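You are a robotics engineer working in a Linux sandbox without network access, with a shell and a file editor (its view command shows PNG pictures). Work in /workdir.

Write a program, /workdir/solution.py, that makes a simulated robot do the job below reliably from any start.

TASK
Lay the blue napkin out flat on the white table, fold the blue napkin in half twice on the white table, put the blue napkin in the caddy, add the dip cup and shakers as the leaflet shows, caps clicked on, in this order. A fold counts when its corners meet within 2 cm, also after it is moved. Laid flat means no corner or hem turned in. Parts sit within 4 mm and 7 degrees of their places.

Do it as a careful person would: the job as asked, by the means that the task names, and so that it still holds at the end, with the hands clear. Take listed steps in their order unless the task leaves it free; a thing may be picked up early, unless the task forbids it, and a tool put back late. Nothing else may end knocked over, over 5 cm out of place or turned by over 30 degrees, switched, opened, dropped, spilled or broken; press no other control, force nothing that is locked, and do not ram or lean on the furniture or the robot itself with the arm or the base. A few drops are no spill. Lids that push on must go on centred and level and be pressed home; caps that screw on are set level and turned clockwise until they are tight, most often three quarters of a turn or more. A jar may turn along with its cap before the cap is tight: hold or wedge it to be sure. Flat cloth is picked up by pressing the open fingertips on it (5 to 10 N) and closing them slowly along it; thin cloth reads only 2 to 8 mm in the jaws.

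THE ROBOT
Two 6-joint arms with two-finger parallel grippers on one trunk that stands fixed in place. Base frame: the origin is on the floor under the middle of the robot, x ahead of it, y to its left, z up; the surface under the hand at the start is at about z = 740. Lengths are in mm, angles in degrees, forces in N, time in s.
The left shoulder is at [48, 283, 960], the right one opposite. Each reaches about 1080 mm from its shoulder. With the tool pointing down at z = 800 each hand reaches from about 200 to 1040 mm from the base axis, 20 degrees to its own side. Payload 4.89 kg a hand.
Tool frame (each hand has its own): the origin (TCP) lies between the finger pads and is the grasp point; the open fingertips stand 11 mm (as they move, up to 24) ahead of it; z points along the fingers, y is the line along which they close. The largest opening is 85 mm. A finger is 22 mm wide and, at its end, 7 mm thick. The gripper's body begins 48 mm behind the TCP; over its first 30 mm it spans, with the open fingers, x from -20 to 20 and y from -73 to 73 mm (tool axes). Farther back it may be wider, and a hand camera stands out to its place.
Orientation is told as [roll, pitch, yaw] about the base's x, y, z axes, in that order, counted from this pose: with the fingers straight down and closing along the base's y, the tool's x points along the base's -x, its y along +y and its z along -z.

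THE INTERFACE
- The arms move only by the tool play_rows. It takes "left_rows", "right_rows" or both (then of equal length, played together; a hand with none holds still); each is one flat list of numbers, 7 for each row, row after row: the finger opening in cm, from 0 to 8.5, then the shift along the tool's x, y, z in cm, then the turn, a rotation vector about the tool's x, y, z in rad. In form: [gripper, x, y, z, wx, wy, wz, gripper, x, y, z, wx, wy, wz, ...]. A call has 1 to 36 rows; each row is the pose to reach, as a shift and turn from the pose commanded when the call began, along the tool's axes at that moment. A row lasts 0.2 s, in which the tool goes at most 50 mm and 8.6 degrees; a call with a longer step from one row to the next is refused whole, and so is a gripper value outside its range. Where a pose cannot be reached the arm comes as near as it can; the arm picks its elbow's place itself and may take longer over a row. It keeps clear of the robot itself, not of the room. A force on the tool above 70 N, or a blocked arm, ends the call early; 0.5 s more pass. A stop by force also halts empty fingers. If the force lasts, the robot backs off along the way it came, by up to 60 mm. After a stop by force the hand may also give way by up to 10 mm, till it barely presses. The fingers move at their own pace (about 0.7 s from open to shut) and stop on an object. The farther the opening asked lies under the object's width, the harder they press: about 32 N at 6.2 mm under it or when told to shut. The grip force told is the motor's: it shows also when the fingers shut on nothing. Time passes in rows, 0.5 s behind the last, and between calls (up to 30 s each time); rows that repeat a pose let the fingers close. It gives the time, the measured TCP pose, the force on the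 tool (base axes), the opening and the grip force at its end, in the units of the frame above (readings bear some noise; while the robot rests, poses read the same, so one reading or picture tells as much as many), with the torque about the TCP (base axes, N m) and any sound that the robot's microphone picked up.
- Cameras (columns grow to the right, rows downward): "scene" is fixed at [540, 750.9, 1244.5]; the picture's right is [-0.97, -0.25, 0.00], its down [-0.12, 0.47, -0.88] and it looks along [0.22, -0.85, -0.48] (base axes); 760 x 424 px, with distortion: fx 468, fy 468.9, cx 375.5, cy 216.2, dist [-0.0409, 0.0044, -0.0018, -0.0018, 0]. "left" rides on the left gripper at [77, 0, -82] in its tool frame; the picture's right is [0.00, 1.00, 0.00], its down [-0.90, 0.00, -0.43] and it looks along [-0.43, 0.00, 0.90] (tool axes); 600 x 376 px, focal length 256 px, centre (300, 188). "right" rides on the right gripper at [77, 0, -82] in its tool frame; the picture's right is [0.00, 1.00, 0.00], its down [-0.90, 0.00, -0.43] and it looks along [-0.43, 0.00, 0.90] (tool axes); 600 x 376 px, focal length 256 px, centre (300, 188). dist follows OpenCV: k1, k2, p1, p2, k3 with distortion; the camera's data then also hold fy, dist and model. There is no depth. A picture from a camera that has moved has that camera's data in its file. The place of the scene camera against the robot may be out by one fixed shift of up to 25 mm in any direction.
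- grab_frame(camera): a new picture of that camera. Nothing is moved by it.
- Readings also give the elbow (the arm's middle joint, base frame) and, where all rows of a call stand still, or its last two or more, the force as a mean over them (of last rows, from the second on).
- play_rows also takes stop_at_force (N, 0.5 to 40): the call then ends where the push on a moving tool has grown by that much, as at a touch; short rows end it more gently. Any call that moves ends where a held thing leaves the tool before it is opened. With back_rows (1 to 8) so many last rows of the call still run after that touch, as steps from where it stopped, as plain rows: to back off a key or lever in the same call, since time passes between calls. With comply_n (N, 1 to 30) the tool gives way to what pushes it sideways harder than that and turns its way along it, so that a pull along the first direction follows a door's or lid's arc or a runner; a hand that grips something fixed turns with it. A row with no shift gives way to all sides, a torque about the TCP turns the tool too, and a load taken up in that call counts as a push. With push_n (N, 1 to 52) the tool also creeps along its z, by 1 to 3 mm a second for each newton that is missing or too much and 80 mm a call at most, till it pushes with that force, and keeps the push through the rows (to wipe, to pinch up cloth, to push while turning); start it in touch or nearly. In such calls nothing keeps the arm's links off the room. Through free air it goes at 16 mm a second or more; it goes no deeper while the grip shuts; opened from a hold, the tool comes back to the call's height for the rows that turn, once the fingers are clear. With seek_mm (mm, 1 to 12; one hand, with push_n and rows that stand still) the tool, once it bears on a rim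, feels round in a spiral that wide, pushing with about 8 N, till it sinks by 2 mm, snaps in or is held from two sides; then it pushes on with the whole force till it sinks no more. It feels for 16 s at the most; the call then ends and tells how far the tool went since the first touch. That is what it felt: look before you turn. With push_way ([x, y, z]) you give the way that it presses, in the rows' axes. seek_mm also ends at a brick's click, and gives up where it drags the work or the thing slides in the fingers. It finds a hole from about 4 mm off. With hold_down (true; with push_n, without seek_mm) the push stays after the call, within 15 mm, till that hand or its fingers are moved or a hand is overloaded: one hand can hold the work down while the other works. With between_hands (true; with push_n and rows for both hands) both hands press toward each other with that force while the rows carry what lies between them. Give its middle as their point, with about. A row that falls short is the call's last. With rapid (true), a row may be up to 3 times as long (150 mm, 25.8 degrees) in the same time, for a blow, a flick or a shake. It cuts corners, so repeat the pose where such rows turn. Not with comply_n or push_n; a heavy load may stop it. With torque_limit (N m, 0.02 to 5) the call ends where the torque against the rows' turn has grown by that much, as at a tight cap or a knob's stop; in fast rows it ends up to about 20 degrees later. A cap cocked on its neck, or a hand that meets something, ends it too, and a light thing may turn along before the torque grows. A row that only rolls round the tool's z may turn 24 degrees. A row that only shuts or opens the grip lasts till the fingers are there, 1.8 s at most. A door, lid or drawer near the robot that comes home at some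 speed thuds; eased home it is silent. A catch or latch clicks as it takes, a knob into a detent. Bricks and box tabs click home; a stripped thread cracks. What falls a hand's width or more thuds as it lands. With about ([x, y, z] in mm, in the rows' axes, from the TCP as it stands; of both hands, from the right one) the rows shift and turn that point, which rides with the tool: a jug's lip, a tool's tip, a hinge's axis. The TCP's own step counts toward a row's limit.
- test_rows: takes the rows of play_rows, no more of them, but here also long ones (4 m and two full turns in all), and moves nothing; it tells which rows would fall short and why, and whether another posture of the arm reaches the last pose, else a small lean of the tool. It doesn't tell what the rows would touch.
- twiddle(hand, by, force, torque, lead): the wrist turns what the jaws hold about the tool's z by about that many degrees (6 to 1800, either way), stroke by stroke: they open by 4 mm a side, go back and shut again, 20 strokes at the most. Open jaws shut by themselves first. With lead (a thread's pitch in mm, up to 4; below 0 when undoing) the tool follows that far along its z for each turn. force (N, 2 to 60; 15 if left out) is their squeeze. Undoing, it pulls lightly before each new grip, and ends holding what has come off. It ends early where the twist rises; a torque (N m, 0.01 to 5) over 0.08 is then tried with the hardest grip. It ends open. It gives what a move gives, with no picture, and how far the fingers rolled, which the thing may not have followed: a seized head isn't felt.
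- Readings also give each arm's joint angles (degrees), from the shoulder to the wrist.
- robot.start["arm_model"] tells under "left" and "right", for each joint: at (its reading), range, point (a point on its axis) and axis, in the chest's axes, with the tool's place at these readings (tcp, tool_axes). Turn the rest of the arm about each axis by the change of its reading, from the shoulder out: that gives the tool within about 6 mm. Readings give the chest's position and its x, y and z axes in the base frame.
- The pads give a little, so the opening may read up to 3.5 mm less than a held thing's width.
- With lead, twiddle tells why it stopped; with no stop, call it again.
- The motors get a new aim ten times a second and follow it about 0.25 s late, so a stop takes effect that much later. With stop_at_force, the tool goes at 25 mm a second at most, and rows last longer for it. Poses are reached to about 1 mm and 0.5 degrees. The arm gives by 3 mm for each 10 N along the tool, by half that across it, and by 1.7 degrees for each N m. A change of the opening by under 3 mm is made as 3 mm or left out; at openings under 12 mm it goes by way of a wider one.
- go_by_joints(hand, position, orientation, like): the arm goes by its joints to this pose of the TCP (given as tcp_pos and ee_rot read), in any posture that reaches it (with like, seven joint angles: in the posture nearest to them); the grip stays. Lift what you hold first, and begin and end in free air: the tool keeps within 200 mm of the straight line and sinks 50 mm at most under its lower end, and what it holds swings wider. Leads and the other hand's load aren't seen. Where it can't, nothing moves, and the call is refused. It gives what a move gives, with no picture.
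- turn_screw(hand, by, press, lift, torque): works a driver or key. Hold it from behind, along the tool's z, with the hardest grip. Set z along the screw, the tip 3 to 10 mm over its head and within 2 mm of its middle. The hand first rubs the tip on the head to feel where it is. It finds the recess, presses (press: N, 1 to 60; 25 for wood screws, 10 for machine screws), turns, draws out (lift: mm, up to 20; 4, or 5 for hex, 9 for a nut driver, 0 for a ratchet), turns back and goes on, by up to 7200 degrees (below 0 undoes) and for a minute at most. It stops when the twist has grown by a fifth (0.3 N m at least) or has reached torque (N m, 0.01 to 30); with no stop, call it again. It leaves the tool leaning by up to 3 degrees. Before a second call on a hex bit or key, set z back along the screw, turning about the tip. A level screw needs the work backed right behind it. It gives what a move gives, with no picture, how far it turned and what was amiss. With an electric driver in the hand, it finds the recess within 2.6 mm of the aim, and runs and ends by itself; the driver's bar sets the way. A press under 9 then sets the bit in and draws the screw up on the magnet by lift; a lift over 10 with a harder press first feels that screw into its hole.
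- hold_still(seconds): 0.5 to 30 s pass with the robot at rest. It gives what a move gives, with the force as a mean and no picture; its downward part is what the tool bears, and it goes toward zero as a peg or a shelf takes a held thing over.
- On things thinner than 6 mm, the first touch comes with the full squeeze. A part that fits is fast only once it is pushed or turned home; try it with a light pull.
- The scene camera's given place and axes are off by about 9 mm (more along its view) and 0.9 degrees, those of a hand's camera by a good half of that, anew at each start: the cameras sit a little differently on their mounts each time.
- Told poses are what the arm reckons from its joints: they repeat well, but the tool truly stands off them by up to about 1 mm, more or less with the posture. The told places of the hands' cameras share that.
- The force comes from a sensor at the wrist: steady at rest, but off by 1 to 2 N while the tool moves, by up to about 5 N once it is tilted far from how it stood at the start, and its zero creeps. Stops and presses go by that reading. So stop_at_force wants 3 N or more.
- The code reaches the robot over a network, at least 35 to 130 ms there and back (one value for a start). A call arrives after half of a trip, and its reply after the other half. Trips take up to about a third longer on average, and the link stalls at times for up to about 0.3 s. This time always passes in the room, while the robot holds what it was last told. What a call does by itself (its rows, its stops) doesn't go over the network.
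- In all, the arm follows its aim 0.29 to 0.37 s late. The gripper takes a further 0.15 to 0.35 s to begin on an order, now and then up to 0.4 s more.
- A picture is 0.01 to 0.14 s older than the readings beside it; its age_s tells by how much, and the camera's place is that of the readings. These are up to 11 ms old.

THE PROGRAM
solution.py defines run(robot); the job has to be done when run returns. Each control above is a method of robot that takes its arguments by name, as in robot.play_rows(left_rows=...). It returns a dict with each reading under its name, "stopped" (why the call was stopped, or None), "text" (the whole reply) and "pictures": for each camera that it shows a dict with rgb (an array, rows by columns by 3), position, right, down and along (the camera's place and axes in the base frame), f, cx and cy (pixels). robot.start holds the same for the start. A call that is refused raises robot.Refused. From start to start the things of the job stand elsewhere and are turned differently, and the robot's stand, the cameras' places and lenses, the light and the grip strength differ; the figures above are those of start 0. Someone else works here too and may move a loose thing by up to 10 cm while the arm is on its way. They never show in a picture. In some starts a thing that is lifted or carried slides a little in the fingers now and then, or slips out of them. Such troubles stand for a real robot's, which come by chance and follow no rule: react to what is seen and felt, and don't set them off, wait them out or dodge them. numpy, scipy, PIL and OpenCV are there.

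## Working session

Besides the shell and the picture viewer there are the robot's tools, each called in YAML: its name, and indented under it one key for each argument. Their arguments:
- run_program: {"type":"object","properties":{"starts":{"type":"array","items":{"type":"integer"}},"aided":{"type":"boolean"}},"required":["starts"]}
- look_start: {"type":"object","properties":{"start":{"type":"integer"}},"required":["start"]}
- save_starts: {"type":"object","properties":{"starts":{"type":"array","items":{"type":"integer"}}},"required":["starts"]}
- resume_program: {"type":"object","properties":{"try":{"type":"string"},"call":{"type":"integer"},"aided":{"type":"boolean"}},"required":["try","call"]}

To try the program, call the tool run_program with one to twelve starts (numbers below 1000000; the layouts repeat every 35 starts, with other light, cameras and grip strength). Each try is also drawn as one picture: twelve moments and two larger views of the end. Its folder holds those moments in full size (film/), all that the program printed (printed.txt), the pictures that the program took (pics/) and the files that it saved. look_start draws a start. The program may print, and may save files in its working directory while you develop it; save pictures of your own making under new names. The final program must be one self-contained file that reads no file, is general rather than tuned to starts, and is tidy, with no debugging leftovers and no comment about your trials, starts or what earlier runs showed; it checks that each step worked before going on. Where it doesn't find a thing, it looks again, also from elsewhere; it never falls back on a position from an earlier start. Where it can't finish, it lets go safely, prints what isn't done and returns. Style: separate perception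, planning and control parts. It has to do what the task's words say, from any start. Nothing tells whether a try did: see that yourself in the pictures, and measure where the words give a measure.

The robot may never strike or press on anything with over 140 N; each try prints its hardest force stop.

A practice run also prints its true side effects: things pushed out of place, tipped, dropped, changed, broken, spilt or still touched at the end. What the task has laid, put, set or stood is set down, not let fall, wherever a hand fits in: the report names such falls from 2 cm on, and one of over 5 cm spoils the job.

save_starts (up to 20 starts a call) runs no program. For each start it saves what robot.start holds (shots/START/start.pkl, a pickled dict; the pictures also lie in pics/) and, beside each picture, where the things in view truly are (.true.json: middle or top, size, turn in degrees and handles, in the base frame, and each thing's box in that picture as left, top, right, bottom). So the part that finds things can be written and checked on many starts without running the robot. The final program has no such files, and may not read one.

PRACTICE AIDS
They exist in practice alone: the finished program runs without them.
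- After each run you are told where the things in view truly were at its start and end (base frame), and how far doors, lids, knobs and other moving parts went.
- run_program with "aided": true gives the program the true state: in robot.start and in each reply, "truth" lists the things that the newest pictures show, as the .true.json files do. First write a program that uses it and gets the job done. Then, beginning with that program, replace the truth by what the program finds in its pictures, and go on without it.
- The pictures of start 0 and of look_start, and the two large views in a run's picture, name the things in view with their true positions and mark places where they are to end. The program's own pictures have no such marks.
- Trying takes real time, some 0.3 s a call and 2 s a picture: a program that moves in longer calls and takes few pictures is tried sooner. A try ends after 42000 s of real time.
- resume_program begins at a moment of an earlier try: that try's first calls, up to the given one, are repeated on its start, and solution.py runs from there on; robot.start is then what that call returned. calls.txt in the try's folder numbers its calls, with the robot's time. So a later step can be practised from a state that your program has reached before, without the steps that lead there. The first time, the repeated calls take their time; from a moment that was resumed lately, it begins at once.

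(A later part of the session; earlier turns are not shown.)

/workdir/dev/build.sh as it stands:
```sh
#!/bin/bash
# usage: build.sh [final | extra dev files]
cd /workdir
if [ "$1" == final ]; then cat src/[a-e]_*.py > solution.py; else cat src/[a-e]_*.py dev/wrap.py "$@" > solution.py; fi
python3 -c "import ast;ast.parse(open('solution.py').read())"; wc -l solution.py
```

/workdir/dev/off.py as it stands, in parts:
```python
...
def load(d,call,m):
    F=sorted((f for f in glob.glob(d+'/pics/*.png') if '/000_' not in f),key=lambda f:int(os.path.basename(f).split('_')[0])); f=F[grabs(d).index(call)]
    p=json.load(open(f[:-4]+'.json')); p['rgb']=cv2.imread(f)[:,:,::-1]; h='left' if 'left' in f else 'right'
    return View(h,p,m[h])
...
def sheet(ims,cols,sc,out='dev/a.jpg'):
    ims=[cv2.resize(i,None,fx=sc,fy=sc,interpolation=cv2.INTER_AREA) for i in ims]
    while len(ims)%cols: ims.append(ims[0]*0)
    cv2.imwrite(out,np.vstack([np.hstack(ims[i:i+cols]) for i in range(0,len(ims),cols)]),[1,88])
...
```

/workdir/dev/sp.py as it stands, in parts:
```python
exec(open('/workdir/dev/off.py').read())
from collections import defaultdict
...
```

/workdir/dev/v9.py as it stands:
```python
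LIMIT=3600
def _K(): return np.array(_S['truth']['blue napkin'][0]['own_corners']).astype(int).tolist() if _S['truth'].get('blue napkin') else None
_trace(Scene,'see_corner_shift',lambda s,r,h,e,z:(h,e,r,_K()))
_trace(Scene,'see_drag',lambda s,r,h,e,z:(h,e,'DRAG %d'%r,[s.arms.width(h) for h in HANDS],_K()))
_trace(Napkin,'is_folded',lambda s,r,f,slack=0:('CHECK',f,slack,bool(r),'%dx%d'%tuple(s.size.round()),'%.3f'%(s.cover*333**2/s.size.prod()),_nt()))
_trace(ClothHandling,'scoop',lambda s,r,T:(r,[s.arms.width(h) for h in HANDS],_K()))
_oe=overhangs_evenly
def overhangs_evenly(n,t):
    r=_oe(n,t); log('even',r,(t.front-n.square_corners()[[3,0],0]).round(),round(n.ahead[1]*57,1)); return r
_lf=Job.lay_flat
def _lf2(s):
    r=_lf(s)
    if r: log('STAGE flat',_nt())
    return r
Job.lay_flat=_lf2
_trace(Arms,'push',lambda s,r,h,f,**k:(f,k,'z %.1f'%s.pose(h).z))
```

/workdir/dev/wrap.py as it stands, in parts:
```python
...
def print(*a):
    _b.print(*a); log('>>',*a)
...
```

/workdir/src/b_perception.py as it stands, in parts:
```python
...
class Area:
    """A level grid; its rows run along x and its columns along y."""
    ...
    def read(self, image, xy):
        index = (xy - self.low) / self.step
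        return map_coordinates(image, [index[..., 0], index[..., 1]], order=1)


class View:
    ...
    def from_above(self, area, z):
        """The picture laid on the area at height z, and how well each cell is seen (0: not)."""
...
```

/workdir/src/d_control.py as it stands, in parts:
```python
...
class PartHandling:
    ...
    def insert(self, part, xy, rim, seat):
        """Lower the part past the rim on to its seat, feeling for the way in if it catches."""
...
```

View /workdir/dev/a.jpg

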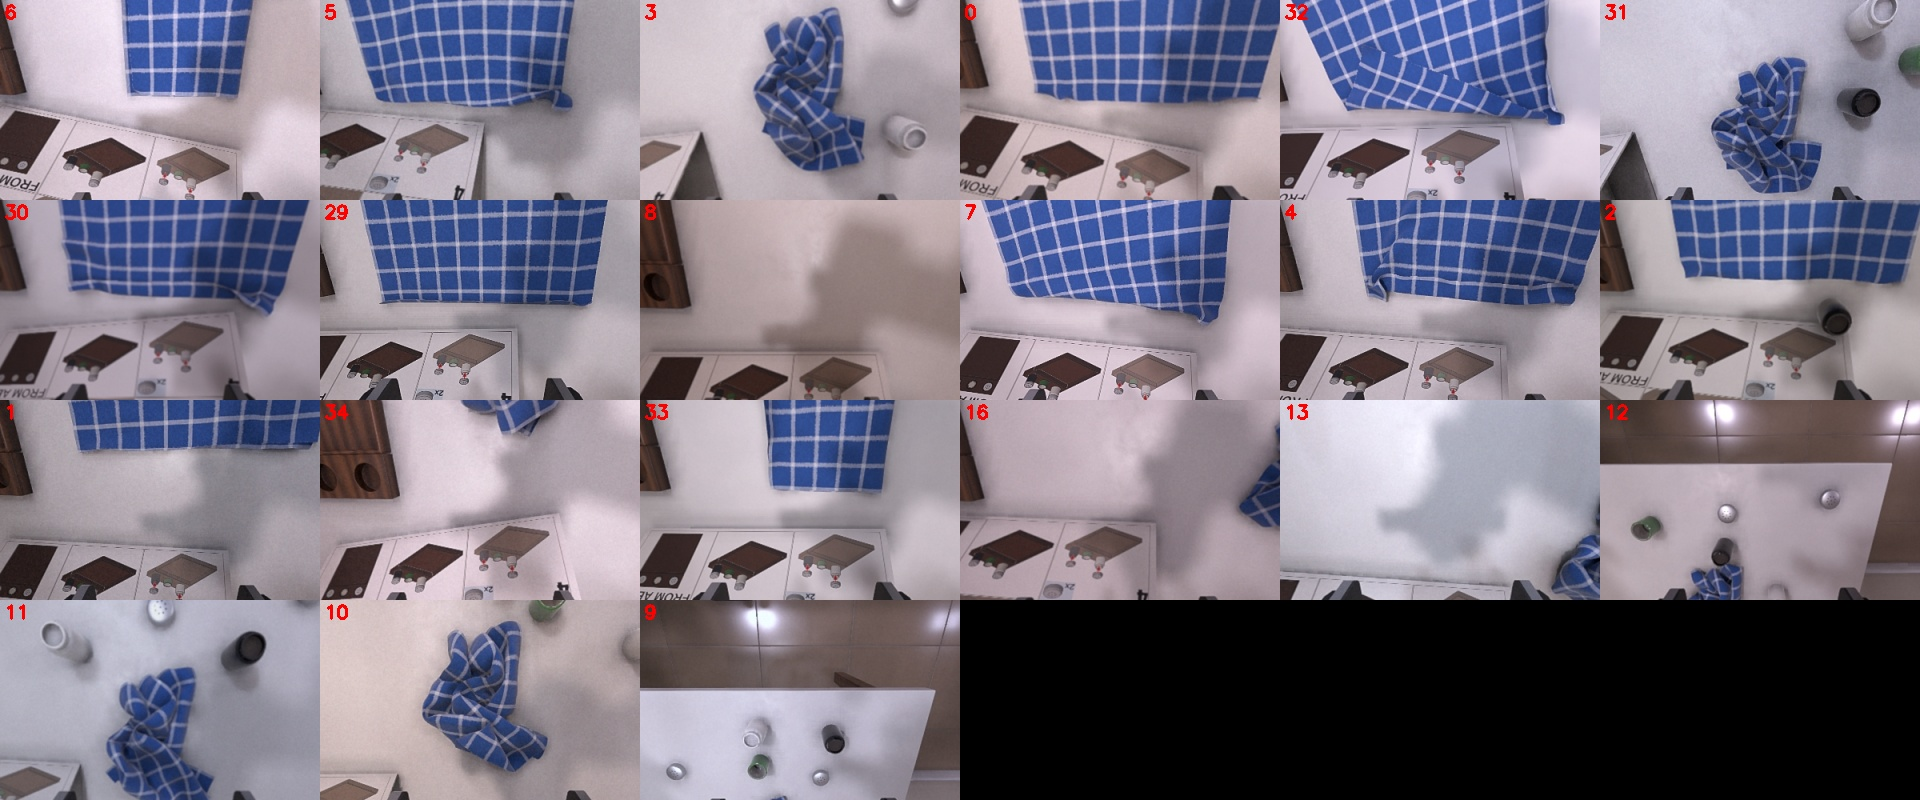

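```bash
cd /workdir; cp -r src dev/src_070; sed -i 's/^LIMIT=3600/LIMIT=9000/' dev/v9.py; dev/build.sh dev/v9.py
```

```text
2028 solution.py
```

run_program:
  starts: [227,228,229,230,231,232,233,234,235,236,237,238]

```text
start 227: the program ran to its end; ended at 987 s after 481 calls; force stops 0; side effects: none; picture: runs/070_start227/film.png
truly, at the start (base frame, mm): blue napkin middle [830.0, 210.0, 758.0], its own corners [[736.0, 257.0, 741.0], [730.0, 156.0, 755.0], [926.0, 158.0, 741.0], [888.0, 310.0, 741.0]], 26% lying open; white table top [820.0, -55.0, 740.0], turned 0.0 degrees; caddy top [657.0, -365.0, 745.0], turned -90.0 degrees; salt shaker middle [702.0, 105.0, 775.0], turned -59.0 degrees; pepper shaker middle [569.0, 255.0, 775.0], turned -56.0 degrees; dip cup middle [636.0, 37.0, 762.0], turned -87.0 degrees; shaker cap middle [623.0, 392.0, 748.0], turned 96.0 degrees; shaker cap middle [689.0, 332.0, 748.0], turned -161.0 degrees; caddy middle [689.0, -365.0, 754.0], turned -90.0 degrees
truly, at the end (base frame, mm): blue napkin middle [657.0, -363.0, 748.0], its own corners [[576.0, -439.0, 746.0], [576.0, -443.0, 746.0], [577.0, -444.0, 750.0], [577.0, -440.0, 746.0]], 25% lying open; white table top [820.0, -55.0, 740.0], turned 0.0 degrees; caddy top [657.0, -365.0, 745.0], turned -90.0 degrees; salt shaker middle [798.0, -292.0, 783.0], turned -60.0 degrees; pepper shaker middle [798.0, -439.0, 783.0], turned -58.0 degrees; dip cup middle [797.0, -364.0, 770.0], turned -87.0 degrees; shaker cap middle [798.0, -439.0, 816.0], turned 96.0 degrees; shaker cap middle [798.0, -292.0, 816.0], turned -162.0 degrees; caddy middle [689.0, -365.0, 754.0], turned -90.0 degrees
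done: the napkin folded in the caddy
done: the dip cup seated
done: the salt shaker seated
done: the pepper shaker seated
done: the cap on the salt shaker
done: the cap on the pepper shaker

start 228: the program ran to its end; ended at 1021 s after 489 calls; force stops 0; side effects: none; picture: runs/070_start228/film.png
truly, at the start (base frame, mm): blue napkin middle [830.0, 210.0, 758.0], its own corners [[736.0, 257.0, 741.0], [730.0, 156.0, 755.0], [926.0, 158.0, 741.0], [888.0, 310.0, 741.0]], 26% lying open; white table top [820.0, -55.0, 740.0], turned 0.0 degrees; caddy top [657.0, -365.0, 745.0], turned -90.0 degrees; salt shaker middle [596.0, 304.0, 775.0], turned -73.0 degrees; pepper shaker middle [801.0, 415.0, 775.0], turned -66.0 degrees; dip cup middle [635.0, 212.0, 762.0], turned 173.0 degrees; shaker cap middle [754.0, 309.0, 748.0], turned 83.0 degrees; shaker cap middle [677.0, 330.0, 748.0], turned 11.0 degrees; caddy middle [689.0, -365.0, 754.0], turned -90.0 degrees
truly, at the end (base frame, mm): blue napkin middle [656.0, -365.0, 748.0], its own corners [[574.0, -450.0, 747.0], [576.0, -445.0, 748.0], [578.0, -437.0, 747.0], [576.0, -439.0, 746.0]], 26% lying open; white table top [820.0, -55.0, 740.0], turned 0.0 degrees; caddy top [657.0, -365.0, 745.0], turned -90.0 degrees; salt shaker middle [797.0, -291.0, 783.0], turned -72.0 degrees; pepper shaker middle [798.0, -439.0, 783.0], turned -66.0 degrees; dip cup middle [797.0, -365.0, 770.0], turned 172.0 degrees; shaker cap middle [797.0, -291.0, 816.0], turned 81.0 degrees; shaker cap middle [798.0, -439.0, 816.0], turned 10.0 degrees; caddy middle [689.0, -365.0, 754.0], turned -90.0 degrees
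done: the napkin folded in the caddy
done: the dip cup seated
done: the salt shaker seated
done: the pepper shaker seated
trying again: the shaker cap is not in the fingers
done: the cap on the salt shaker
done: the cap on the pepper shaker

start 229: the program ran to its end; ended at 927 s after 457 calls; force stops 0; side effects: none; picture: runs/070_start229/film.png
truly, at the start (base frame, mm): blue napkin middle [884.0, 207.0, 757.0], its own corners [[786.0, 254.0, 741.0], [781.0, 142.0, 744.0], [990.0, 166.0, 741.0], [914.0, 318.0, 741.0]], 28% lying open; white table top [820.0, -105.0, 740.0], turned 0.0 degrees; caddy top [657.0, -415.0, 745.0], turned -90.0 degrees; salt shaker middle [614.0, 320.0, 775.0], turned -83.0 degrees; pepper shaker middle [866.0, 373.0, 775.0], turned -138.0 degrees; dip cup middle [685.0, 288.0, 762.0], turned -59.0 degrees; shaker cap middle [565.0, 427.0, 748.0], turned 44.0 degrees; shaker cap middle [730.0, 17.0, 748.0], turned 5.0 degrees; caddy middle [689.0, -415.0, 754.0], turned -90.0 degrees; caddy leaflet middle [993.0, -184.0, 873.0], turned -103.0 degrees
truly, at the end (base frame, mm): blue napkin middle [659.0, -415.0, 748.0], its own corners [[576.0, -496.0, 746.0], [575.0, -493.0, 747.0], [579.0, -489.0, 747.0], [578.0, -492.0, 746.0]], 25% lying open; white table top [820.0, -105.0, 740.0], turned 0.0 degrees; caddy top [657.0, -415.0, 745.0], turned -90.0 degrees; salt shaker middle [798.0, -342.0, 783.0], turned -81.0 degrees; pepper shaker middle [797.0, -490.0, 783.0], turned -137.0 degrees; dip cup middle [797.0, -415.0, 770.0], turned -64.0 degrees; shaker cap middle [797.0, -490.0, 816.0], turned 44.0 degrees; shaker cap middle [798.0, -342.0, 816.0], turned 10.0 degrees; caddy middle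 [689.0, -415.0, 754.0], turned -90.0 degrees
done: the napkin folded in the caddy
done: the dip cup seated
done: the salt shaker seated
done: the pepper shaker seated
done: the cap on the salt shaker
done: the cap on the pepper shaker

start 230: the program ran to its end; ended at 1138 s after 544 calls; force stops 0; side effects: none; picture: runs/070_start230/film.png
truly, at the start (base frame, mm): blue napkin middle [803.0, 202.0, 761.0], its own corners [[726.0, 252.0, 741.0], [708.0, 157.0, 753.0], [881.0, 119.0, 741.0], [907.0, 256.0, 741.0]], 25% lying open; white table top [820.0, -55.0, 740.0], turned 0.0 degrees; caddy top [657.0, -365.0, 745.0], turned -90.0 degrees; salt shaker middle [571.0, 388.0, 775.0], turned 152.0 degrees; pepper shaker middle [622.0, 133.0, 775.0], turned -82.0 degrees; dip cup middle [656.0, 347.0, 762.0], turned 149.0 degrees; shaker cap middle [649.0, 230.0, 748.0], turned 77.0 degrees; shaker cap middle [827.0, 398.0, 748.0], turned -4.0 degrees; caddy middle [689.0, -365.0, 754.0], turned -90.0 degrees; caddy leaflet middle [1017.0, -137.0, 873.0], turned -90.0 degrees
truly, at the end (base frame, mm): blue napkin middle [657.0, -367.0, 748.0], its own corners [[576.0, -446.0, 747.0], [579.0, -448.0, 749.0], [577.0, -450.0, 750.0], [577.0, -445.0, 746.0]], 26% lying open; white table top [820.0, -55.0, 740.0], turned 0.0 degrees; caddy top [657.0, -365.0, 745.0], turned -90.0 degrees; salt shaker middle [798.0, -291.0, 783.0], turned 153.0 degrees; pepper shaker middle [798.0, -439.0, 783.0], turned -79.0 degrees; dip cup middle [798.0, -365.0, 770.0], turned 149.0 degrees; shaker cap middle [798.0, -439.0, 816.0], turned 76.0 degrees; shaker cap middle [798.0, -291.0, 816.0], turned -10.0 degrees; caddy middle [689.0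, -365.0, 754.0], turned -90.0 degrees
done: the napkin folded in the caddy
done: the dip cup seated
done: the salt shaker seated
trying again: the pepper shaker did not go in
done: the pepper shaker seated
trying again: stopped in row 19 (left hand): the held thing left the tool; the commanded pose is now the measured one
done: the cap on the salt shaker
done: the cap on the pepper shaker

start 231: the program ran to its end; ended at 1271 s after 587 calls; force stops 0; side effects: none; picture: runs/070_start231/film.png
truly, at the start (base frame, mm): blue napkin middle [866.0, 225.0, 759.0], its own corners [[747.0, 276.0, 741.0], [782.0, 178.0, 757.0], [943.0, 165.0, 741.0], [931.0, 317.0, 744.0]], 24% lying open; white table top [820.0, -55.0, 740.0], turned 0.0 degrees; caddy top [657.0, -365.0, 745.0], turned -90.0 degrees; salt shaker middle [579.0, 423.0, 775.0], turned -172.0 degrees; pepper shaker middle [671.0, 83.0, 775.0], turned 106.0 degrees; dip cup middle [600.0, 145.0, 762.0], turned 55.0 degrees; shaker cap middle [797.0, 355.0, 748.0], turned 33.0 degrees; shaker cap middle [686.0, 313.0, 748.0], turned 3.0 degrees; caddy middle [689.0, -365.0, 754.0], turned -90.0 degrees
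truly, at the end (base frame, mm): blue napkin middle [658.0, -364.0, 748.0], its own corners [[576.0, -445.0, 749.0], [577.0, -440.0, 747.0], [577.0, -441.0, 746.0], [583.0, -444.0, 754.0]], 25% lying open; white table top [820.0, -55.0, 740.0], turned 0.0 degrees; caddy top [657.0, -365.0, 745.0], turned -90.0 degrees; salt shaker middle [798.0, -291.0, 783.0], turned -172.0 degrees; pepper shaker middle [798.0, -440.0, 783.0], turned 108.0 degrees; dip cup middle [797.0, -364.0, 770.0], turned 55.0 degrees; shaker cap middle [798.0, -440.0, 816.0], turned 33.0 degrees; shaker cap middle [798.0, -291.0, 816.0], turned 4.0 degrees; caddy middle [689.0, -365.0, 754.0], turned -90.0 degrees
trying again: stopped in row 1 (left hand): the held thing left the tool; the commanded pose is now the measured one
trying again: the left hand pinched no cloth
trying again: the left hand pinched no cloth
done: the napkin folded in the caddy
done: the dip cup seated
done: the salt shaker seated
done: the pepper shaker seated
done: the cap on the salt shaker
done: the cap on the pepper shaker

start 232: the program ran to its end; ended at 2437 s after 1110 calls; force stops 0; side effects: none; picture: runs/070_start232/film.png
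truly, at the start (base frame, mm): blue napkin middle [769.0, 195.0, 757.0], its own corners [[706.0, 254.0, 741.0], [648.0, 168.0, 741.0], [873.0, 144.0, 741.0], [867.0, 287.0, 741.0]], 27% lying open; white table top [820.0, -5.0, 740.0], turned 0.0 degrees; caddy top [657.0, -315.0, 745.0], turned -90.0 degrees; salt shaker middle [615.0, 510.0, 775.0], turned 42.0 degrees; pepper shaker middle [628.0, 202.0, 775.0], turned -93.0 degrees; dip cup middle [633.0, 271.0, 762.0], turned 5.0 degrees; shaker cap middle [789.0, 375.0, 748.0], turned 151.0 degrees; shaker cap middle [861.0, 534.0, 748.0], turned -73.0 degrees; caddy middle [689.0, -315.0, 754.0], turned -90.0 degrees
truly, at the end (base frame, mm): blue napkin middle [656.0, -311.0, 748.0], its own corners [[577.0, -229.0, 746.0], [576.0, -232.0, 746.0], [581.0, -231.0, 755.0], [579.0, -233.0, 754.0]], 26% lying open; white table top [820.0, -5.0, 740.0], turned 0.0 degrees; caddy top [657.0, -315.0, 745.0], turned -90.0 degrees; salt shaker middle [798.0, -241.0, 783.0], turned 42.0 degrees; pepper shaker middle [798.0, -390.0, 783.0], turned -94.0 degrees; dip cup middle [797.0, -316.0, 770.0], turned 4.0 degrees; shaker cap middle [798.0, -241.0, 816.0], turned 151.0 degrees; shaker cap middle [798.0, -390.0, 816.0], turned -74.0 degrees; caddy middle [689.0, -315.0, 754.0], turned -90.0 degrees
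trying again: the napkin rumpled as it slid
trying again: the napkin rumpled as it slid
trying again: the second fold's corners do not meet
done: the napkin folded in the caddy
done: the dip cup seated
done: the salt shaker seated
done: the pepper shaker seated
done: the cap on the salt shaker
done: the cap on the pepper shaker

start 233: the program ran to its end; ended at 1726 s after 766 calls; force stops 0; side effects: none; picture: runs/070_start233/film.png
truly, at the start (base frame, mm): blue napkin middle [849.0, 227.0, 759.0], its own corners [[773.0, 277.0, 741.0], [749.0, 192.0, 744.0], [911.0, 192.0, 741.0], [954.0, 280.0, 741.0]], 24% lying open; white table top [820.0, -55.0, 740.0], turned 0.0 degrees; caddy top [657.0, -365.0, 745.0], turned -90.0 degrees; salt shaker middle [669.0, 358.0, 775.0], turned -180.0 degrees; pepper shaker middle [666.0, 238.0, 775.0], turned 5.0 degrees; dip cup middle [816.0, 320.0, 762.0], turned -28.0 degrees; shaker cap middle [600.0, 284.0, 748.0], turned 82.0 degrees; shaker cap middle [690.0, 18.0, 748.0], turned -84.0 degrees; caddy middle [689.0, -365.0, 754.0], turned -90.0 degrees; caddy leaflet middle [992.0, -126.0, 873.0], turned -95.0 degrees
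truly, at the end (base frame, mm): blue napkin middle [656.0, -371.0, 749.0], its own corners [[587.0, -458.0, 746.0], [570.0, -440.0, 747.0], [569.0, -448.0, 746.0], [575.0, -446.0, 747.0]], 26% lying open; white table top [820.0, -55.0, 740.0], turned 0.0 degrees; caddy top [657.0, -365.0, 745.0], turned -90.0 degrees; salt shaker middle [798.0, -291.0, 783.0], turned -179.0 degrees; pepper shaker middle [798.0, -439.0, 783.0], turned -8.0 degrees; dip cup middle [798.0, -365.0, 770.0], turned -26.0 degrees; shaker cap middle [798.0, -291.0, 816.0], turned 82.0 degrees; shaker cap middle [798.0, -439.0, 816.0], turned -82.0 degrees; caddy middle [689.0, -365.0, 754.0], turned -90.0 degrees
trying again: the folds have come apart
trying again: the right hand pinched no cloth
trying again: the right hand pinched no cloth
trying again: the right hand pinched no cloth
trying again: the right hand pinched no cloth
trying again: the right hand pinched no cloth
done: the napkin folded in the caddy
done: the dip cup seated
done: the salt shaker seated
trying again: the pepper shaker is not in the fingers
done: the pepper shaker seated
done: the cap on the salt shaker
done: the cap on the pepper shaker

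start 234: the program ran to its end; ended at 2104 s after 970 calls; force stops 0; side effects: none; picture: runs/070_start234/film.png
truly, at the start (base frame, mm): blue napkin middle [877.0, 319.0, 756.0], its own corners [[787.0, 378.0, 741.0], [777.0, 270.0, 748.0], [961.0, 296.0, 741.0], [957.0, 412.0, 741.0]], 24% lying open; white table top [820.0, -5.0, 740.0], turned 0.0 degrees; caddy top [657.0, -315.0, 745.0], turned -90.0 degrees; salt shaker middle [558.0, 289.0, 775.0], turned 3.0 degrees; pepper shaker middle [661.0, 349.0, 775.0], turned -15.0 degrees; dip cup middle [804.0, 445.0, 762.0], turned 147.0 degrees; shaker cap middle [566.0, 397.0, 748.0], turned 91.0 degrees; shaker cap middle [668.0, 159.0, 748.0], turned -54.0 degrees; caddy middle [689.0, -315.0, 754.0], turned -90.0 degrees
truly, at the end (base frame, mm): blue napkin middle [661.0, -312.0, 748.0], its own corners [[578.0, -232.0, 756.0], [588.0, -230.0, 748.0], [578.0, -238.0, 746.0], [591.0, -244.0, 753.0]], 25% lying open; white table top [820.0, -5.0, 740.0], turned 0.0 degrees; caddy top [657.0, -315.0, 745.0], turned -90.0 degrees; salt shaker middle [798.0, -241.0, 783.0], turned 3.0 degrees; pepper shaker middle [797.0, -390.0, 783.0], turned -16.0 degrees; dip cup middle [797.0, -315.0, 770.0], turned 147.0 degrees; shaker cap middle [798.0, -241.0, 816.0], turned 98.0 degrees; shaker cap middle [797.0, -390.0, 816.0], turned -55.0 degrees; caddy middle [689.0, -315.0, 754.0], turned -90.0 degrees
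trying again: the second fold's corners do not meet
trying again: stopped in row 6 (left hand): the held thing left the tool; the commanded pose is now the measured one
done: the napkin folded in the caddy
done: the dip cup seated
done: the salt shaker seated
done: the pepper shaker seated
done: the cap on the salt shaker
done: the cap on the pepper shaker

start 235: the program ran to its end; ended at 946 s after 474 calls; force stops 0; side effects: none; picture: runs/070_start235/film.png
truly, at the start (base frame, mm): blue napkin middle [847.0, 238.0, 758.0], its own corners [[766.0, 281.0, 741.0], [769.0, 175.0, 741.0], [900.0, 218.0, 741.0], [926.0, 307.0, 741.0]], 24% lying open; white table top [820.0, -55.0, 740.0], turned 0.0 degrees; caddy top [657.0, -365.0, 745.0], turned -90.0 degrees; salt shaker middle [666.0, 317.0, 775.0], turned 129.0 degrees; pepper shaker middle [665.0, 28.0, 775.0], turned -75.0 degrees; dip cup middle [641.0, 136.0, 762.0], turned -73.0 degrees; shaker cap middle [593.0, 296.0, 748.0], turned -55.0 degrees; shaker cap middle [859.0, 388.0, 748.0], turned -15.0 degrees; caddy middle [689.0, -365.0, 754.0], turned -90.0 degrees
truly, at the end (base frame, mm): blue napkin middle [657.0, -365.0, 748.0], its own corners [[575.0, -446.0, 747.0], [577.0, -445.0, 748.0], [576.0, -448.0, 749.0], [580.0, -446.0, 746.0]], 26% lying open; white table top [820.0, -55.0, 740.0], turned 0.0 degrees; caddy top [657.0, -365.0, 745.0], turned -90.0 degrees; salt shaker middle [798.0, -291.0, 783.0], turned 129.0 degrees; pepper shaker middle [798.0, -440.0, 783.0], turned -74.0 degrees; dip cup middle [797.0, -365.0, 770.0], turned -79.0 degrees; shaker cap middle [798.0, -291.0, 816.0], turned -53.0 degrees; shaker cap middle [798.0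, -440.0, 816.0], turned -14.0 degrees; caddy middle [689.0, -365.0, 754.0], turned -90.0 degrees
trying again: the dip cup is not in the fingers
done: the napkin folded in the caddy
done: the dip cup seated
done: the salt shaker seated
done: the pepper shaker seated
done: the cap on the salt shaker
done: the cap on the pepper shaker

start 236: the program ran to its end; ended at 1114 s after 555 calls; force stops 0; side effects: none; picture: runs/070_start236/film.png
truly, at the start (base frame, mm): blue napkin middle [842.0, 239.0, 759.0], its own corners [[738.0, 295.0, 741.0], [747.0, 189.0, 748.0], [945.0, 205.0, 741.0], [862.0, 336.0, 741.0]], 25% lying open; white table top [820.0, -55.0, 740.0], turned 0.0 degrees; caddy top [657.0, -365.0, 745.0], turned -90.0 degrees; salt shaker middle [646.0, 114.0, 775.0], turned 26.0 degrees; pepper shaker middle [674.0, 424.0, 775.0], turned -172.0 degrees; dip cup middle [662.0, 203.0, 762.0], turned 124.0 degrees; shaker cap middle [722.0, 339.0, 748.0], turned 86.0 degrees; shaker cap middle [667.0, 486.0, 748.0], turned -176.0 degrees; caddy middle [689.0, -365.0, 754.0], turned -90.0 degrees; caddy leaflet middle [990.0, -126.0, 873.0], turned -98.0 degrees
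truly, at the end (base frame, mm): blue napkin middle [659.0, -363.0, 748.0], its own corners [[580.0, -451.0, 748.0], [570.0, -434.0, 746.0], [581.0, -436.0, 748.0], [575.0, -434.0, 746.0]], 27% lying open; white table top [820.0, -55.0, 740.0], turned 0.0 degrees; caddy top [657.0, -365.0, 745.0], turned -90.0 degrees; salt shaker middle [797.0, -291.0, 783.0], turned 25.0 degrees; pepper shaker middle [798.0, -440.0, 783.0], turned -169.0 degrees; dip cup middle [797.0, -366.0, 770.0], turned 120.0 degrees; shaker cap middle [797.0, -291.0, 816.0], turned 82.0 degrees; shaker cap middle [798.0, -440.0, 816.0], turned -175.0 degrees; caddy middle [689.0, -365.0, 754.0], turned -90.0 degrees
done: the napkin folded in the caddy
done: the dip cup seated
trying again: the salt shaker did not go in
done: the salt shaker seated
done: the pepper shaker seated
trying again: stopped in row 14 (left hand): the held thing left the tool; the commanded pose is now the measured one
done: the cap on the salt shaker
done: the cap on the pepper shaker

start 237: the program ran to its end; ended at 1135 s after 532 calls; force stops 0; side effects: none; picture: runs/070_start237/film.png
truly, at the start (base frame, mm): blue napkin middle [830.0, 210.0, 758.0], its own corners [[736.0, 257.0, 741.0], [730.0, 156.0, 755.0], [926.0, 158.0, 741.0], [888.0, 310.0, 741.0]], 26% lying open; white table top [820.0, -55.0, 740.0], turned 0.0 degrees; caddy top [657.0, -365.0, 745.0], turned -90.0 degrees; salt shaker middle [731.0, 101.0, 775.0], turned -147.0 degrees; pepper shaker middle [934.0, 335.0, 775.0], turned 31.0 degrees; dip cup middle [916.0, 401.0, 762.0], turned 89.0 degrees; shaker cap middle [636.0, 323.0, 748.0], turned -131.0 degrees; shaker cap middle [774.0, 422.0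, 748.0], turned -81.0 degrees; caddy middle [689.0, -365.0, 754.0], turned -90.0 degrees
truly, at the end (base frame, mm): blue napkin middle [657.0, -364.0, 748.0], its own corners [[577.0, -445.0, 751.0], [579.0, -446.0, 746.0], [574.0, -438.0, 746.0], [575.0, -444.0, 750.0]], 25% lying open; white table top [820.0, -55.0, 740.0], turned 0.0 degrees; caddy top [657.0, -365.0, 745.0], turned -90.0 degrees; salt shaker middle [797.0, -290.0, 783.0], turned -153.0 degrees; pepper shaker middle [798.0, -440.0, 783.0], turned 27.0 degrees; dip cup middle [798.0, -365.0, 770.0], turned 90.0 degrees; shaker cap middle [797.0, -290.0, 816.0], turned -132.0 degrees; shaker cap middle [798.0, -440.0, 816.0], turned -80.0 degrees; caddy middle [689.0, -365.0, 754.0], turned -90.0 degrees
trying again: the right hand pinched no cloth
done: the napkin folded in the caddy
done: the dip cup seated
trying again: the salt shaker did not go in
done: the salt shaker seated
done: the pepper shaker seated
done: the cap on the salt shaker
done: the cap on the pepper shaker

start 238: the program ran to its end; ended at 1659 s after 767 calls; force stops 0; side effects: none; picture: runs/070_start238/film.png
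truly, at the start (base frame, mm): blue napkin middle [853.0, 222.0, 760.0], its own corners [[779.0, 252.0, 741.0], [765.0, 151.0, 741.0], [928.0, 206.0, 754.0], [915.0, 309.0, 741.0]], 23% lying open; white table top [820.0, -105.0, 740.0], turned 0.0 degrees; caddy top [657.0, -415.0, 745.0], turned -90.0 degrees; salt shaker middle [588.0, 128.0, 775.0], turned -38.0 degrees; pepper shaker middle [555.0, 409.0, 775.0], turned -147.0 degrees; dip cup middle [660.0, 328.0, 762.0], turned -76.0 degrees; shaker cap middle [678.0, 129.0, 748.0], turned -135.0 degrees; shaker cap middle [760.0, 351.0, 748.0], turned 143.0 degrees
truly, at the end (base frame, mm): blue napkin middle [656.0, -417.0, 748.0], its own corners [[572.0, -498.0, 746.0], [579.0, -498.0, 746.0], [584.0, -499.0, 746.0], [577.0, -493.0, 760.0]], 26% lying open; white table top [820.0, -105.0, 740.0], turned 0.0 degrees; caddy top [657.0, -415.0, 745.0], turned -90.0 degrees; salt shaker middle [798.0, -341.0, 783.0], turned -38.0 degrees; pepper shaker middle [798.0, -490.0, 783.0], turned -148.0 degrees; dip cup middle [797.0, -416.0, 770.0], turned -76.0 degrees; shaker cap middle [798.0, -490.0, 816.0], turned -133.0 degrees; shaker cap middle [798.0, -341.0, 816.0], turned 143.0 degrees; caddy middle [689.0, -415.0, 754.0], turned -90.0 degrees
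done: the napkin folded in the caddy
done: the dip cup seated
done: the salt shaker seated
done: the pepper shaker seated
trying again: the shaker cap is not in the fingers
done: the cap on the salt shaker
done: the cap on the pepper shaker
```

```bash
cd /workdir; python3 dev/su.py 070 | sed 's/ gap?//g; s/stopped in row [0-9]* //g' | cut -c1-520; for s in 230 236 237; do grep -B7 "did not go in" runs/070_start$s/log.txt | cut -c1-200; done; for s in 228 233 235 238; do grep -B2 -A6 "not in the fingers" runs/070_start$s/log.txt | grep -v recover| cut -c1-170; done
```

```text
[762 c359 1837s] >> done: the salt shaker seated
[769 c362 1843s] pinpoint pepper shaker [631.6 461.1] 
[789 c369 1864s] set_down left pepper shaker [673.6 -97.8] 0 
[799 c374 1873s] see_caddy [ 689.6 -365.6] -0.13
[802 c376 1875s] pinpoint pepper shaker [676.2 -97.3] 
[825 c386 1904s] push 7 {} z 804.6
[836 c391 1916s] set_down right pepper shaker [673.6 -97.8] 90.0 
[836 c391 1916s] >> trying again: the pepper shaker did not go in
[699 c339 1772s] >> done: the dip cup seated
[705 c342 1777s] pinpoint salt shaker [547.4 387.9] 
[722 c349 1794s] set_down left salt shaker [672.1 -97. ] 0 
[732 c354 1802s] see_caddy [ 688.5 -364.8] 0.32
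[735 c356 1804s] pinpoint salt shaker [675.5 -96.1] 
[755 c366 1826s] push 7 {} z 806.5
[764 c371 1837s] set_down right salt shaker [672.1 -97. ] 90.0 
[764 c371 1837s] >> trying again: the salt shaker did not go in
[731 c333 1948s] set_down left salt shaker [672.4 -96. ] 0 
[741 c338 1957s] see_caddy [ 688.5 -364.2] 0.37
[744 c340 1959s] pinpoint salt shaker [674.1 -95.1] 
[764 c350 1984s] push 7 {} z 827.5
[781 c351 2015s]    note: play_rows the right tool went since the first touch: [-2.7, 5.0, -0.7]
[781 c351 2015s] push 10 {'seek_mm': 5} z 827.2
[790 c356 2028s] set_down right salt shaker [672.4 -96. ] 90.0 
[790 c356 2028s] >> trying again: the salt shaker did not go in
[797 c372 1813s] see_caddy [ 688.9 -364.4] 0.37
[800 c374 1815s] pinpoint shaker cap [675.2 -95.1] 
[811 c380 1824s] >> trying again: the shaker cap is not in the fingers
[850 c407 1871s] see_parts True 566.5206683966916 [('dip', 796, -363), ('sal', 796, -290), ('pep', 796, -436), ('sha', 619, -75), ('sha', 675, 327)]
[871 c412 1888s] see_caddy [ 689.1 -364.5] 0.4
[874 c414 1890s] pinpoint shaker cap [619.4 -73. ] 
[899 c427 1918s] insert shaker cap 
[906 c431 1924s] see_caddy [ 689.3 -364.3] 0.38
[908 c433 1926s] pinpoint shaker cap [ 796.4 -288.9] 
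[1484 c637 3900s] >> done: the salt shaker seated
[1490 c640 3903s] pinpoint pepper shaker [572.4 380.7] 
[1500 c646 3908s] >> trying again: the pepper shaker is not in the fingers
[1515 c660 3923s] see_parts True 573.07424986261 [('dip', 798, -365), ('sal', 797, -290), ('sha', 752, 404), ('sha', 599, 286), ('pep', 537, 329)]
[1528 c665 3931s] see_caddy [ 689.4 -364.6] -0.28
[1533 c667 3934s] pinpoint pepper shaker [539.7 326.8] 
[1563 c680 3959s] insert pepper shaker 
[1570 c684 3963s] see_caddy [ 689.7 -364.8] -0.23
[1572 c686 3965s] pinpoint pepper shaker None 
[69 c41 80s] see_parts True 567.4091090258731 [('sha', 859, 389), ('dip', 640, 136), ('sha', 593, 297), ('pep', 666, 28), ('sal', 666, 318)]
[77 c43 86s] pinpoint dip cup [641.  136.4] 
[86 c49 93s] >> trying again: the dip cup is not in the fingers
[94 c55 100s] napkin [853.2 237.9] size [195.6 167.5] ang 17 sides [176.6 133.9 173.4 104.8] cover 0.222 
[110 c68 124s] see_parts True 567.4091090258731 [('sha', 859, 388), ('dip', 675, 209), ('sal', 666, 318), ('pep', 667, 27), ('sha', 593, 296)]
[118 c70 130s] pinpoint dip cup [675.  210.8] 
[132 c77 145s] set_down left dip cup [751.5 377.4] -35 
[135 c79 148s] pinpoint pepper shaker [667.7  29. ] 
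[154 c88 170s] set_down left pepper shaker [571.5 389.4] 0 
[1435 c648 3512s] see_caddy [ 688.7 -415.5] 0.11
[1440 c650 3516s] pinpoint shaker cap [584.  268.3] 
[1448 c653 3522s] >> trying again: the shaker cap is not in the fingers
[1469 c668 3543s] see_parts True 516.5943051508289 [('dip', 797, -415), ('sal', 796, -340), ('pep', 796, -490), ('sha', 759, 350), ('sha', 596, 363)]
[1475 c670 3548s] pinpoint shaker cap [759.9 350. ] 
[1497 c680 3570s] set_down left shaker cap [ 672.8 -147.4] 0 
[1508 c685 3578s] see_caddy [ 688.9 -415.4] 0.12
[1510 c687 3580s] pinpoint shaker cap [ 672.7 -147. ] 
[1532 c697 3601s] insert shaker cap Traceback (most recent call last):
  File "/workdir/dev/su.py", line 17, in <module>
    w=r.split(); f,sl,ok=int(w[2]),int(w[3]),w[4]=='True'
                                   ~~~^^^^^^
ValueError: invalid literal for int() with base 10: '1.5'
```

```bash
cd /workdir; sed -i 's/f,sl,ok=int(w\[2\]),int(w\[3\])/f,sl,ok=int(w[2]),float(w[3])/; s/{0:.F%d.%f,/{0:"F%d"%f,1.5:"F1",/' dev/su.py; python3 dev/su.py 070 | sed 's/ gap?//g; s/stopped in row [0-9]* //g; s/!the right hand pinched no cloth@/!np/g' | cut -c1-480; python3 - <<'E'
import re,cv2,numpy as np
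T=[]
for s in (233,236,234,238,228,235):
    L=open(f'/workdir/runs/070_start{s}/log.txt').read().split('\n')
    ch=[i for i,l in enumerate(L) if 'CHECK 2 2' in l or 'CHECK 2 0' in l][-2:]
    col=[]
    for i in ch:
        n=[l for l in L[:i] if '] napkin [' in l][-1]; c=int(re.search(r' c(\d+) ',n).group(1)); x=float(re.search(r'napkin \[ *([\d.]+)',n).group(1))
        im=cv2.imread(f'/workdir/runs/070_start{s}/nap_{c:03d}.jpg'); r=int(460-(x-452.5)); cc=260
        im=cv2.resize(im[r-108:r+108,cc-108:cc+108],None,fx=1.5,fy=1.5,interpolation=cv2.INTER_CUBIC); cv2.putText(im,str(s),(2,14),0,.5,(0,0,255),1); col.append(im)
    T.append(np.vstack(col))
cv2.imwrite('/workdir/dev/a.jpg',np.hstack(T),[1,92])
E
```

```text
227 FLAT(2)@173/1038s  d4 d1 F1 167x338 .95 | d6 d3 F2 166x168 .94 | T 167x168 .96 | END 2091s
228 FLAT(2)@128/863s  d0 d2 F1 168x340 .94 | d9 d0 F2 166x172 .94 | T 167x169 .94 | !the shaker cap is not in the finge@380! seek END 2053s
229 FLAT(2)@129/884s  d-1 d-4 F1 168x343 .93 | d7 d-1 F2 167x168 .94 | T 167x166 .93 | END 1933s
230 FLAT(2)@164/1020s  d4 d3 F1 168x335 .95 | d6 d4 F2 168x169 .94 | T 167x168 .96 | !the pepper shaker did not go in@391! seek !(left hand): the@451! END 2256s
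231 !(left hand): the@120! !the left hand pinched no cloth@137! !the left hand pinched no cloth@163! FLAT(5)@265/2021s  d13 d3 F1 167x336 .95 | d4 d3 F2 169x168 .94 | T 165x168 .94 | END 3020s
232 FLAT(3)@196/1248s  slid0-BAD@208 326x338 .92 | !the napkin rumpled as it slid@208! FLAT(4)@459/2539s  slid0-BAD@473 334x338 .93 | !the napkin rumpled as it slid@473! FLAT(2)@586/3041s  d5 d1 F1 168x342 .94 | d4 d8 F2-BAD@662 169x176 .92 | !the second fold's corners do not m@662! FLAT(4)@788/4486s  d10 d14 d1 d7 F1 166x343 .92 | d4 d6 F2 170x169 .93 | T 167x168 .95 | END 5561s
233 FLAT(2)@182/1068s  d1 d4 F1 168x336 .95 | d11 d8 F2 167x169 .94 | T-BAD@290 166x176 .92 | !the folds have come apart@290! !np298! !np309! !np320! !np331! !np342! FLAT(4)@440/3195s  d2 d14 F1 165x344 .92 | d12 d7 F2 165x168 .93 | T 169x167 .93 | seek !the pepper shaker is not in the fi@646! seek END 4087s
234 FLAT(2)@138/895s  d1 d1 F1 168x342 .94 | d0 d7 F2-BAD@212 173x169 .93 | !the second fold's corners do not m@212! FLAT(5)@453/2757s  d22 d28 d21 d27 d-1 d-1 F1 160x345 .91 | !(left hand): the@516! FLAT(3)@639/3889s  d4 d1 F1 169x340 .94 | d14 d14 d9 d2 F2 167x169 .94 | T 166x166 .95 | END 4906s
235 !the dip cup is not in the fingers@49! FLAT(2)@175/921s  d4 d3 F1 167x337 .95 | d6 d6 F2 166x167 .95 | T 168x170 .94 | END 1941s
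236 FLAT(2)@181/1059s  d0 d2 F1 168x342 .94 | d7 d2 F2 167x169 .91 | T 169x174 .91 | !the salt shaker did not go in@371! !(left hand): the@461! END 2216s
237 !np86! FLAT(2)@155/1156s  d16 d22 d-2 d1 F1 169x342 .93 | d6 d1 F2 167x168 .93 | T 167x167 .95 | seek seek !the salt shaker did not go in@356! END 2394s
238 FLAT(10)@412/2682s  d2 d1 F1 167x336 .94 | d2 d0 F2 166x168 .96 | T 167x167 .94 | !the shaker cap is not in the finge@653! END 3733s
```

View /workdir/dev/a.jpg

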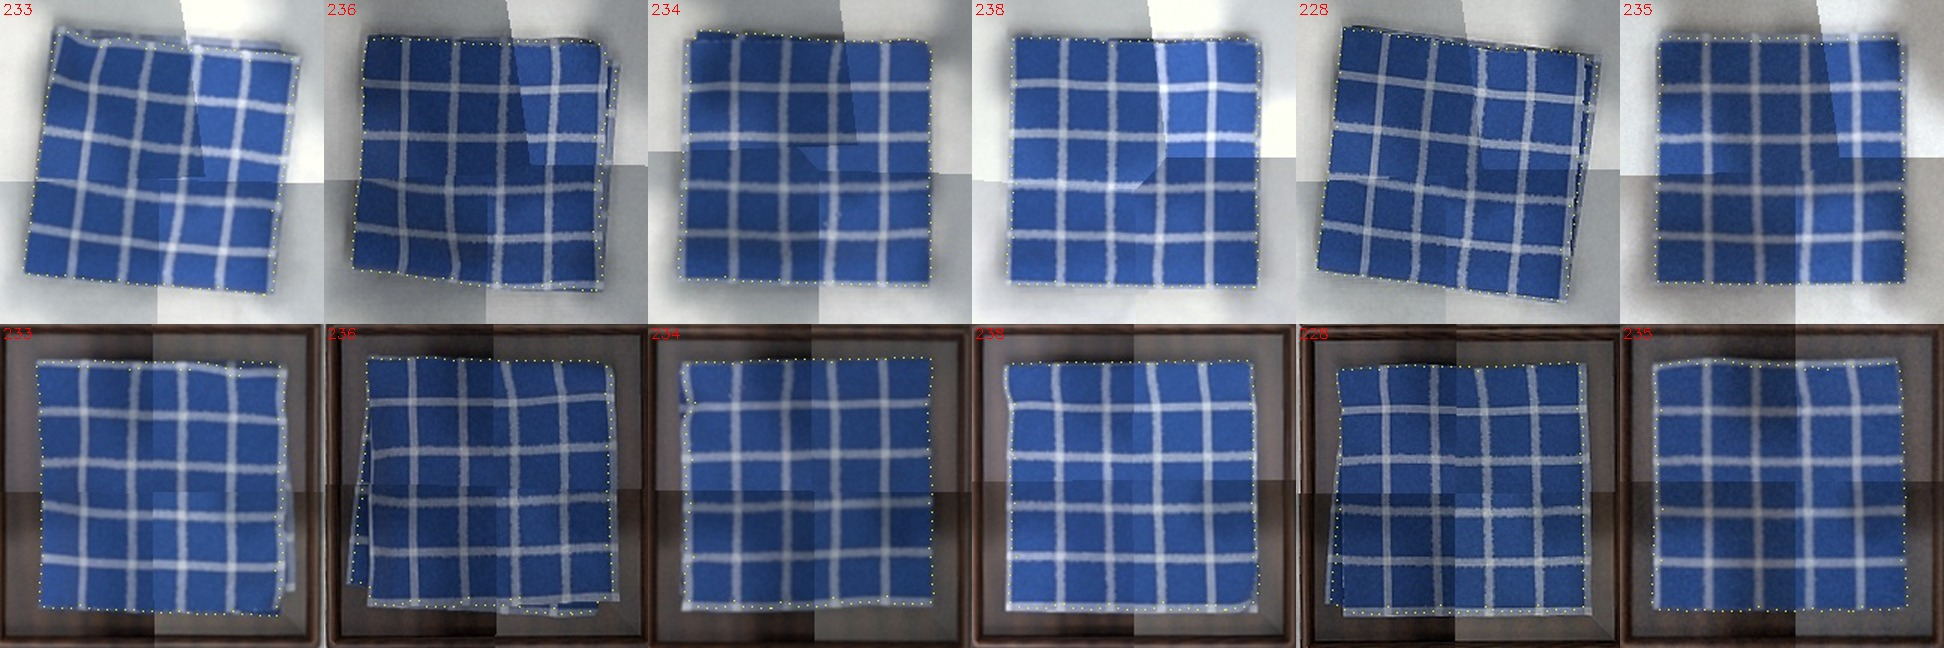

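```bash
cd /workdir; cat dev/off.py; cat > dev/tset.py <<'E'
import sys,re,glob,pickle
sys.path.insert(0,'/workdir'); sys.path.insert(0,'/workdir/dev')
import numpy as np, json, cv2
END={227:6.5,228:13.6,229:7.7,230:6.5,231:11.2,232:10.5,233:24.8,234:17.9,235:5.4,236:19.8,237:10.2,238:16.8}
S=[]
for d in sorted(glob.glob('/workdir/runs/06[1-4]*')+glob.glob('/workdir/runs/07*')):
    L=open(d+'/log.txt').read().split('\n'); cal=[l for l in L if '] calibrate' in l]
    if not cal: continue
    m=re.findall(r"'(left|right)': array\(\[([^\]]*)\]",cal[0]); mounts={h:np.array([float(x) for x in v.split(',')]) for h,v in m}
    calls=[l.split() for l in open(d+'/calls.txt') if l[0].isdigit()]
    grabs=[int(c[0]) for c in calls if c[-1]=='grab_frame']
    idx=[i for i,l in enumerate(L) if 'CHECK 2 2' in l or 'STAGE T' in l]
    for i in idx:
        n=[l for l in L[:i] if '] napkin [' in l][-1]; c=int(re.search(r' c(\d+) ',n).group(1))
        mid=np.array([float(x) for x in re.search(r'napkin \[([^\]]*)\]',n).group(1).split()])
        g=re.search(r'max (\d+)',n); K=re.search(r'K (\[\[.*\]\])',n)
        gap=float(g.group(1)) if g else (END.get(int(d.split('start')[1])) if i==idx[-1] else None)
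        if any(s['d']==d and s['c']==c for s in S): continue
        S.append(dict(d=d,c=c,mid=mid,gap=gap,K=eval(K.group(1)) if K else None,mounts=mounts,grabs=[x for x in grabs if x<=c][-4:]))
pickle.dump(S,open('/workdir/dev/tset.pkl','wb')); print(len(S),[(s['d'][-12:].replace('start',''),s['gap']) for s in S]); print(S[-1]['grabs'])
E
python3 dev/tset.py; ls runs/070_start238/pics | sed -n 1,8p; ls runs/070_start238/pics | wc -l
```

```text
# offline helpers: load a run's pictures
import pickle,glob,time,json,re,os,sys
exec(''.join(open(f).read() for f in sorted(glob.glob('/workdir/src/[a-e]_*.py'))))
np.set_printoptions(precision=1,suppress=True,linewidth=220)
class S: pass
def grabs(d): return [int(l.split()[0]) for l in open(d+'/calls.txt') if 'grab_frame' in l]
def mounts(d):
    l=[l for l in open(d+'/log.txt') if 'calibrate' in l][0]
    m={h:np.array(eval(re.search(r"'%s': array\((\[.*?\])"%h,l).group(1))) for h in HANDS}
    c=eval(re.search(r"middle=array\((\[.*?\])",l).group(1))
    return m,Caddy(vec(*c),0),Table(504,c[1]+930,c[1]+358)
def load(d,call,m):
    F=sorted((f for f in glob.glob(d+'/pics/*.png') if '/000_' not in f),key=lambda f:int(os.path.basename(f).split('_')[0])); f=F[grabs(d).index(call)]
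    p=json.load(open(f[:-4]+'.json')); p['rgb']=cv2.imread(f)[:,:,::-1]; h='left' if 'left' in f else 'right'
    return View(h,p,m[h])
def scene_at(d,call,z=742,n=2):
    m,c,t=mounts(d); G=grabs(d); i=G.index(call); V=[load(d,k,m) for k in G[i-n+1:i+1]]
    s=S(); s.table=t; s.caddy=c; s.parts=[]; y=V[0].position[1]; s.views=V
    s.area=Area((496,y-420),(1044,y+420)); s.napkin=find_napkin(V,s.area,z); return s
def picture(s,z=742):
    P,W=map(np.array,zip(*(v.from_above(s.area,z) for v in s.views)))
    return np.take_along_axis(P,W.argmax(0)[None,:,:,None],0)[0].clip(0,255).astype(np.uint8)[:,:,::-1].copy()
def px(s,p): return tuple(int(v) for v in (p-s.area.low)[::-1])
def crop(s,im,text,w=480,h=400):
    c=int(np.clip(s.napkin.middle[1]-s.area.low[1]-w/2,0,im.shape[1]-w)); im=im[:h,c:c+w][::-1,::-1].copy()
    cv2.putText(im,text,(4,20),0,0.7,(0,0,255),2); return im
def sheet(ims,cols,sc,out='dev/a.jpg'):
    ims=[cv2.resize(i,None,fx=sc,fy=sc,interpolation=cv2.INTER_AREA) for i in ims]
    while len(ims)%cols: ims.append(ims[0]*0)
    cv2.imwrite(out,np.vstack([np.hstack(ims[i:i+cols]) for i in range(0,len(ims),cols)]),[1,88])
def draw_pinch(s,im,pose,col=(0,0,255)):
    c=left_of(heading(pose.yaw)); a=heading(pose.yaw)
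    for g in(-1,1): cv2.line(im,px(s,pose.xy+g*c*(pose.opening/2+3)-11*a),px(s,pose.xy+g*c*(pose.opening/2+3)+11*a),col,5)
45 [('061_100', 74.0), ('061_101', 10.0), ('061_102', 9.0), ('061_103', 11.0), ('061_105', 13.0), ('061_106', 6.0), ('061_107', 8.0), ('061_109', 7.0), ('061_110', 10.0), ('061_111', 8.0), ('061_121', 9.0), ('063_104', 12.0), ('063_134', 7.0), ('063_135', 3.0), ('063_136', 6.0), ('063_137', 10.0), ('063_138', 8.0), ('063_139', 12.0), ('063_140', 10.0), ('063_141', 21.0), ('063_143', 3.0), ('063_144', 11.0), ('064_145', 9.0), ('064_146', 10.0), ('064_148', 11.0), ('064_169', 13.0), ('064_170', 23.0), ('064_171', 16.0), ('064_172', 13.0), ('064_178', 15.0), ('064_180', 6.0), ('064_181', 11.0), ('070_227', 6.5), ('070_228', 13.6), ('070_229', 7.7), ('070_230', 6.5), ('070_231', 11.2), ('070_232', 10.5), ('070_233', None), ('070_233', 24.8), ('070_234', 17.9), ('070_235', 5.4), ('070_236', 19.8), ('070_237', 10.2), ('070_238', 16.8)]
[519, 521, 523, 525]
000_left.json
000_left.png
000_right.json
000_right.png
000_scene.json
000_scene.png
004_right.json
004_right.png
332
```

```bash
cd /workdir; cat > dev/t1.py <<'E'
exec(open('/workdir/dev/off.py').read())
S_=pickle.load(open('dev/tset.pkl','rb')); out=[]
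for s in S_:
    s['V']=[load(s['d'],k,s['mounts']) for k in s['grabs']]
    for v in s['V']: pass
    out.append(s)
pickle.dump([{**s,'V':[v.__dict__ for v in s['V']]} for s in out],open('/tmp/tv.pkl','wb'))
ims=[]
for s in sorted(out,key=lambda s:-(s['gap'] or 30))[1:13]:
    a=Area(s['mid']-110,s['mid']+110,0.7); P,W=map(np.array,zip(*(v.from_above(a,749) for v in s['V'])))
    im=np.take_along_axis(P,W.argmax(0)[None,:,:,None],0)[0].clip(0,255).astype(np.uint8)[::-1,::-1,::-1].copy()
    for k in s['K'] or []:
        p=(a.cells.shape[0]-1-(np.array(k[:2])-a.low)/0.7).astype(int); cv2.circle(im,(int(p[1]),int(p[0])),2,(0,0,255),-1)
    cv2.putText(im,'%s %s'%(s['d'][-3:],s['gap']),(4,16),0,.55,(0,255,255),1); ims.append(im[:314,:314])
sheet(ims,6,1.0)
E
python3 dev/t1.py
```

```text
(no output)
```

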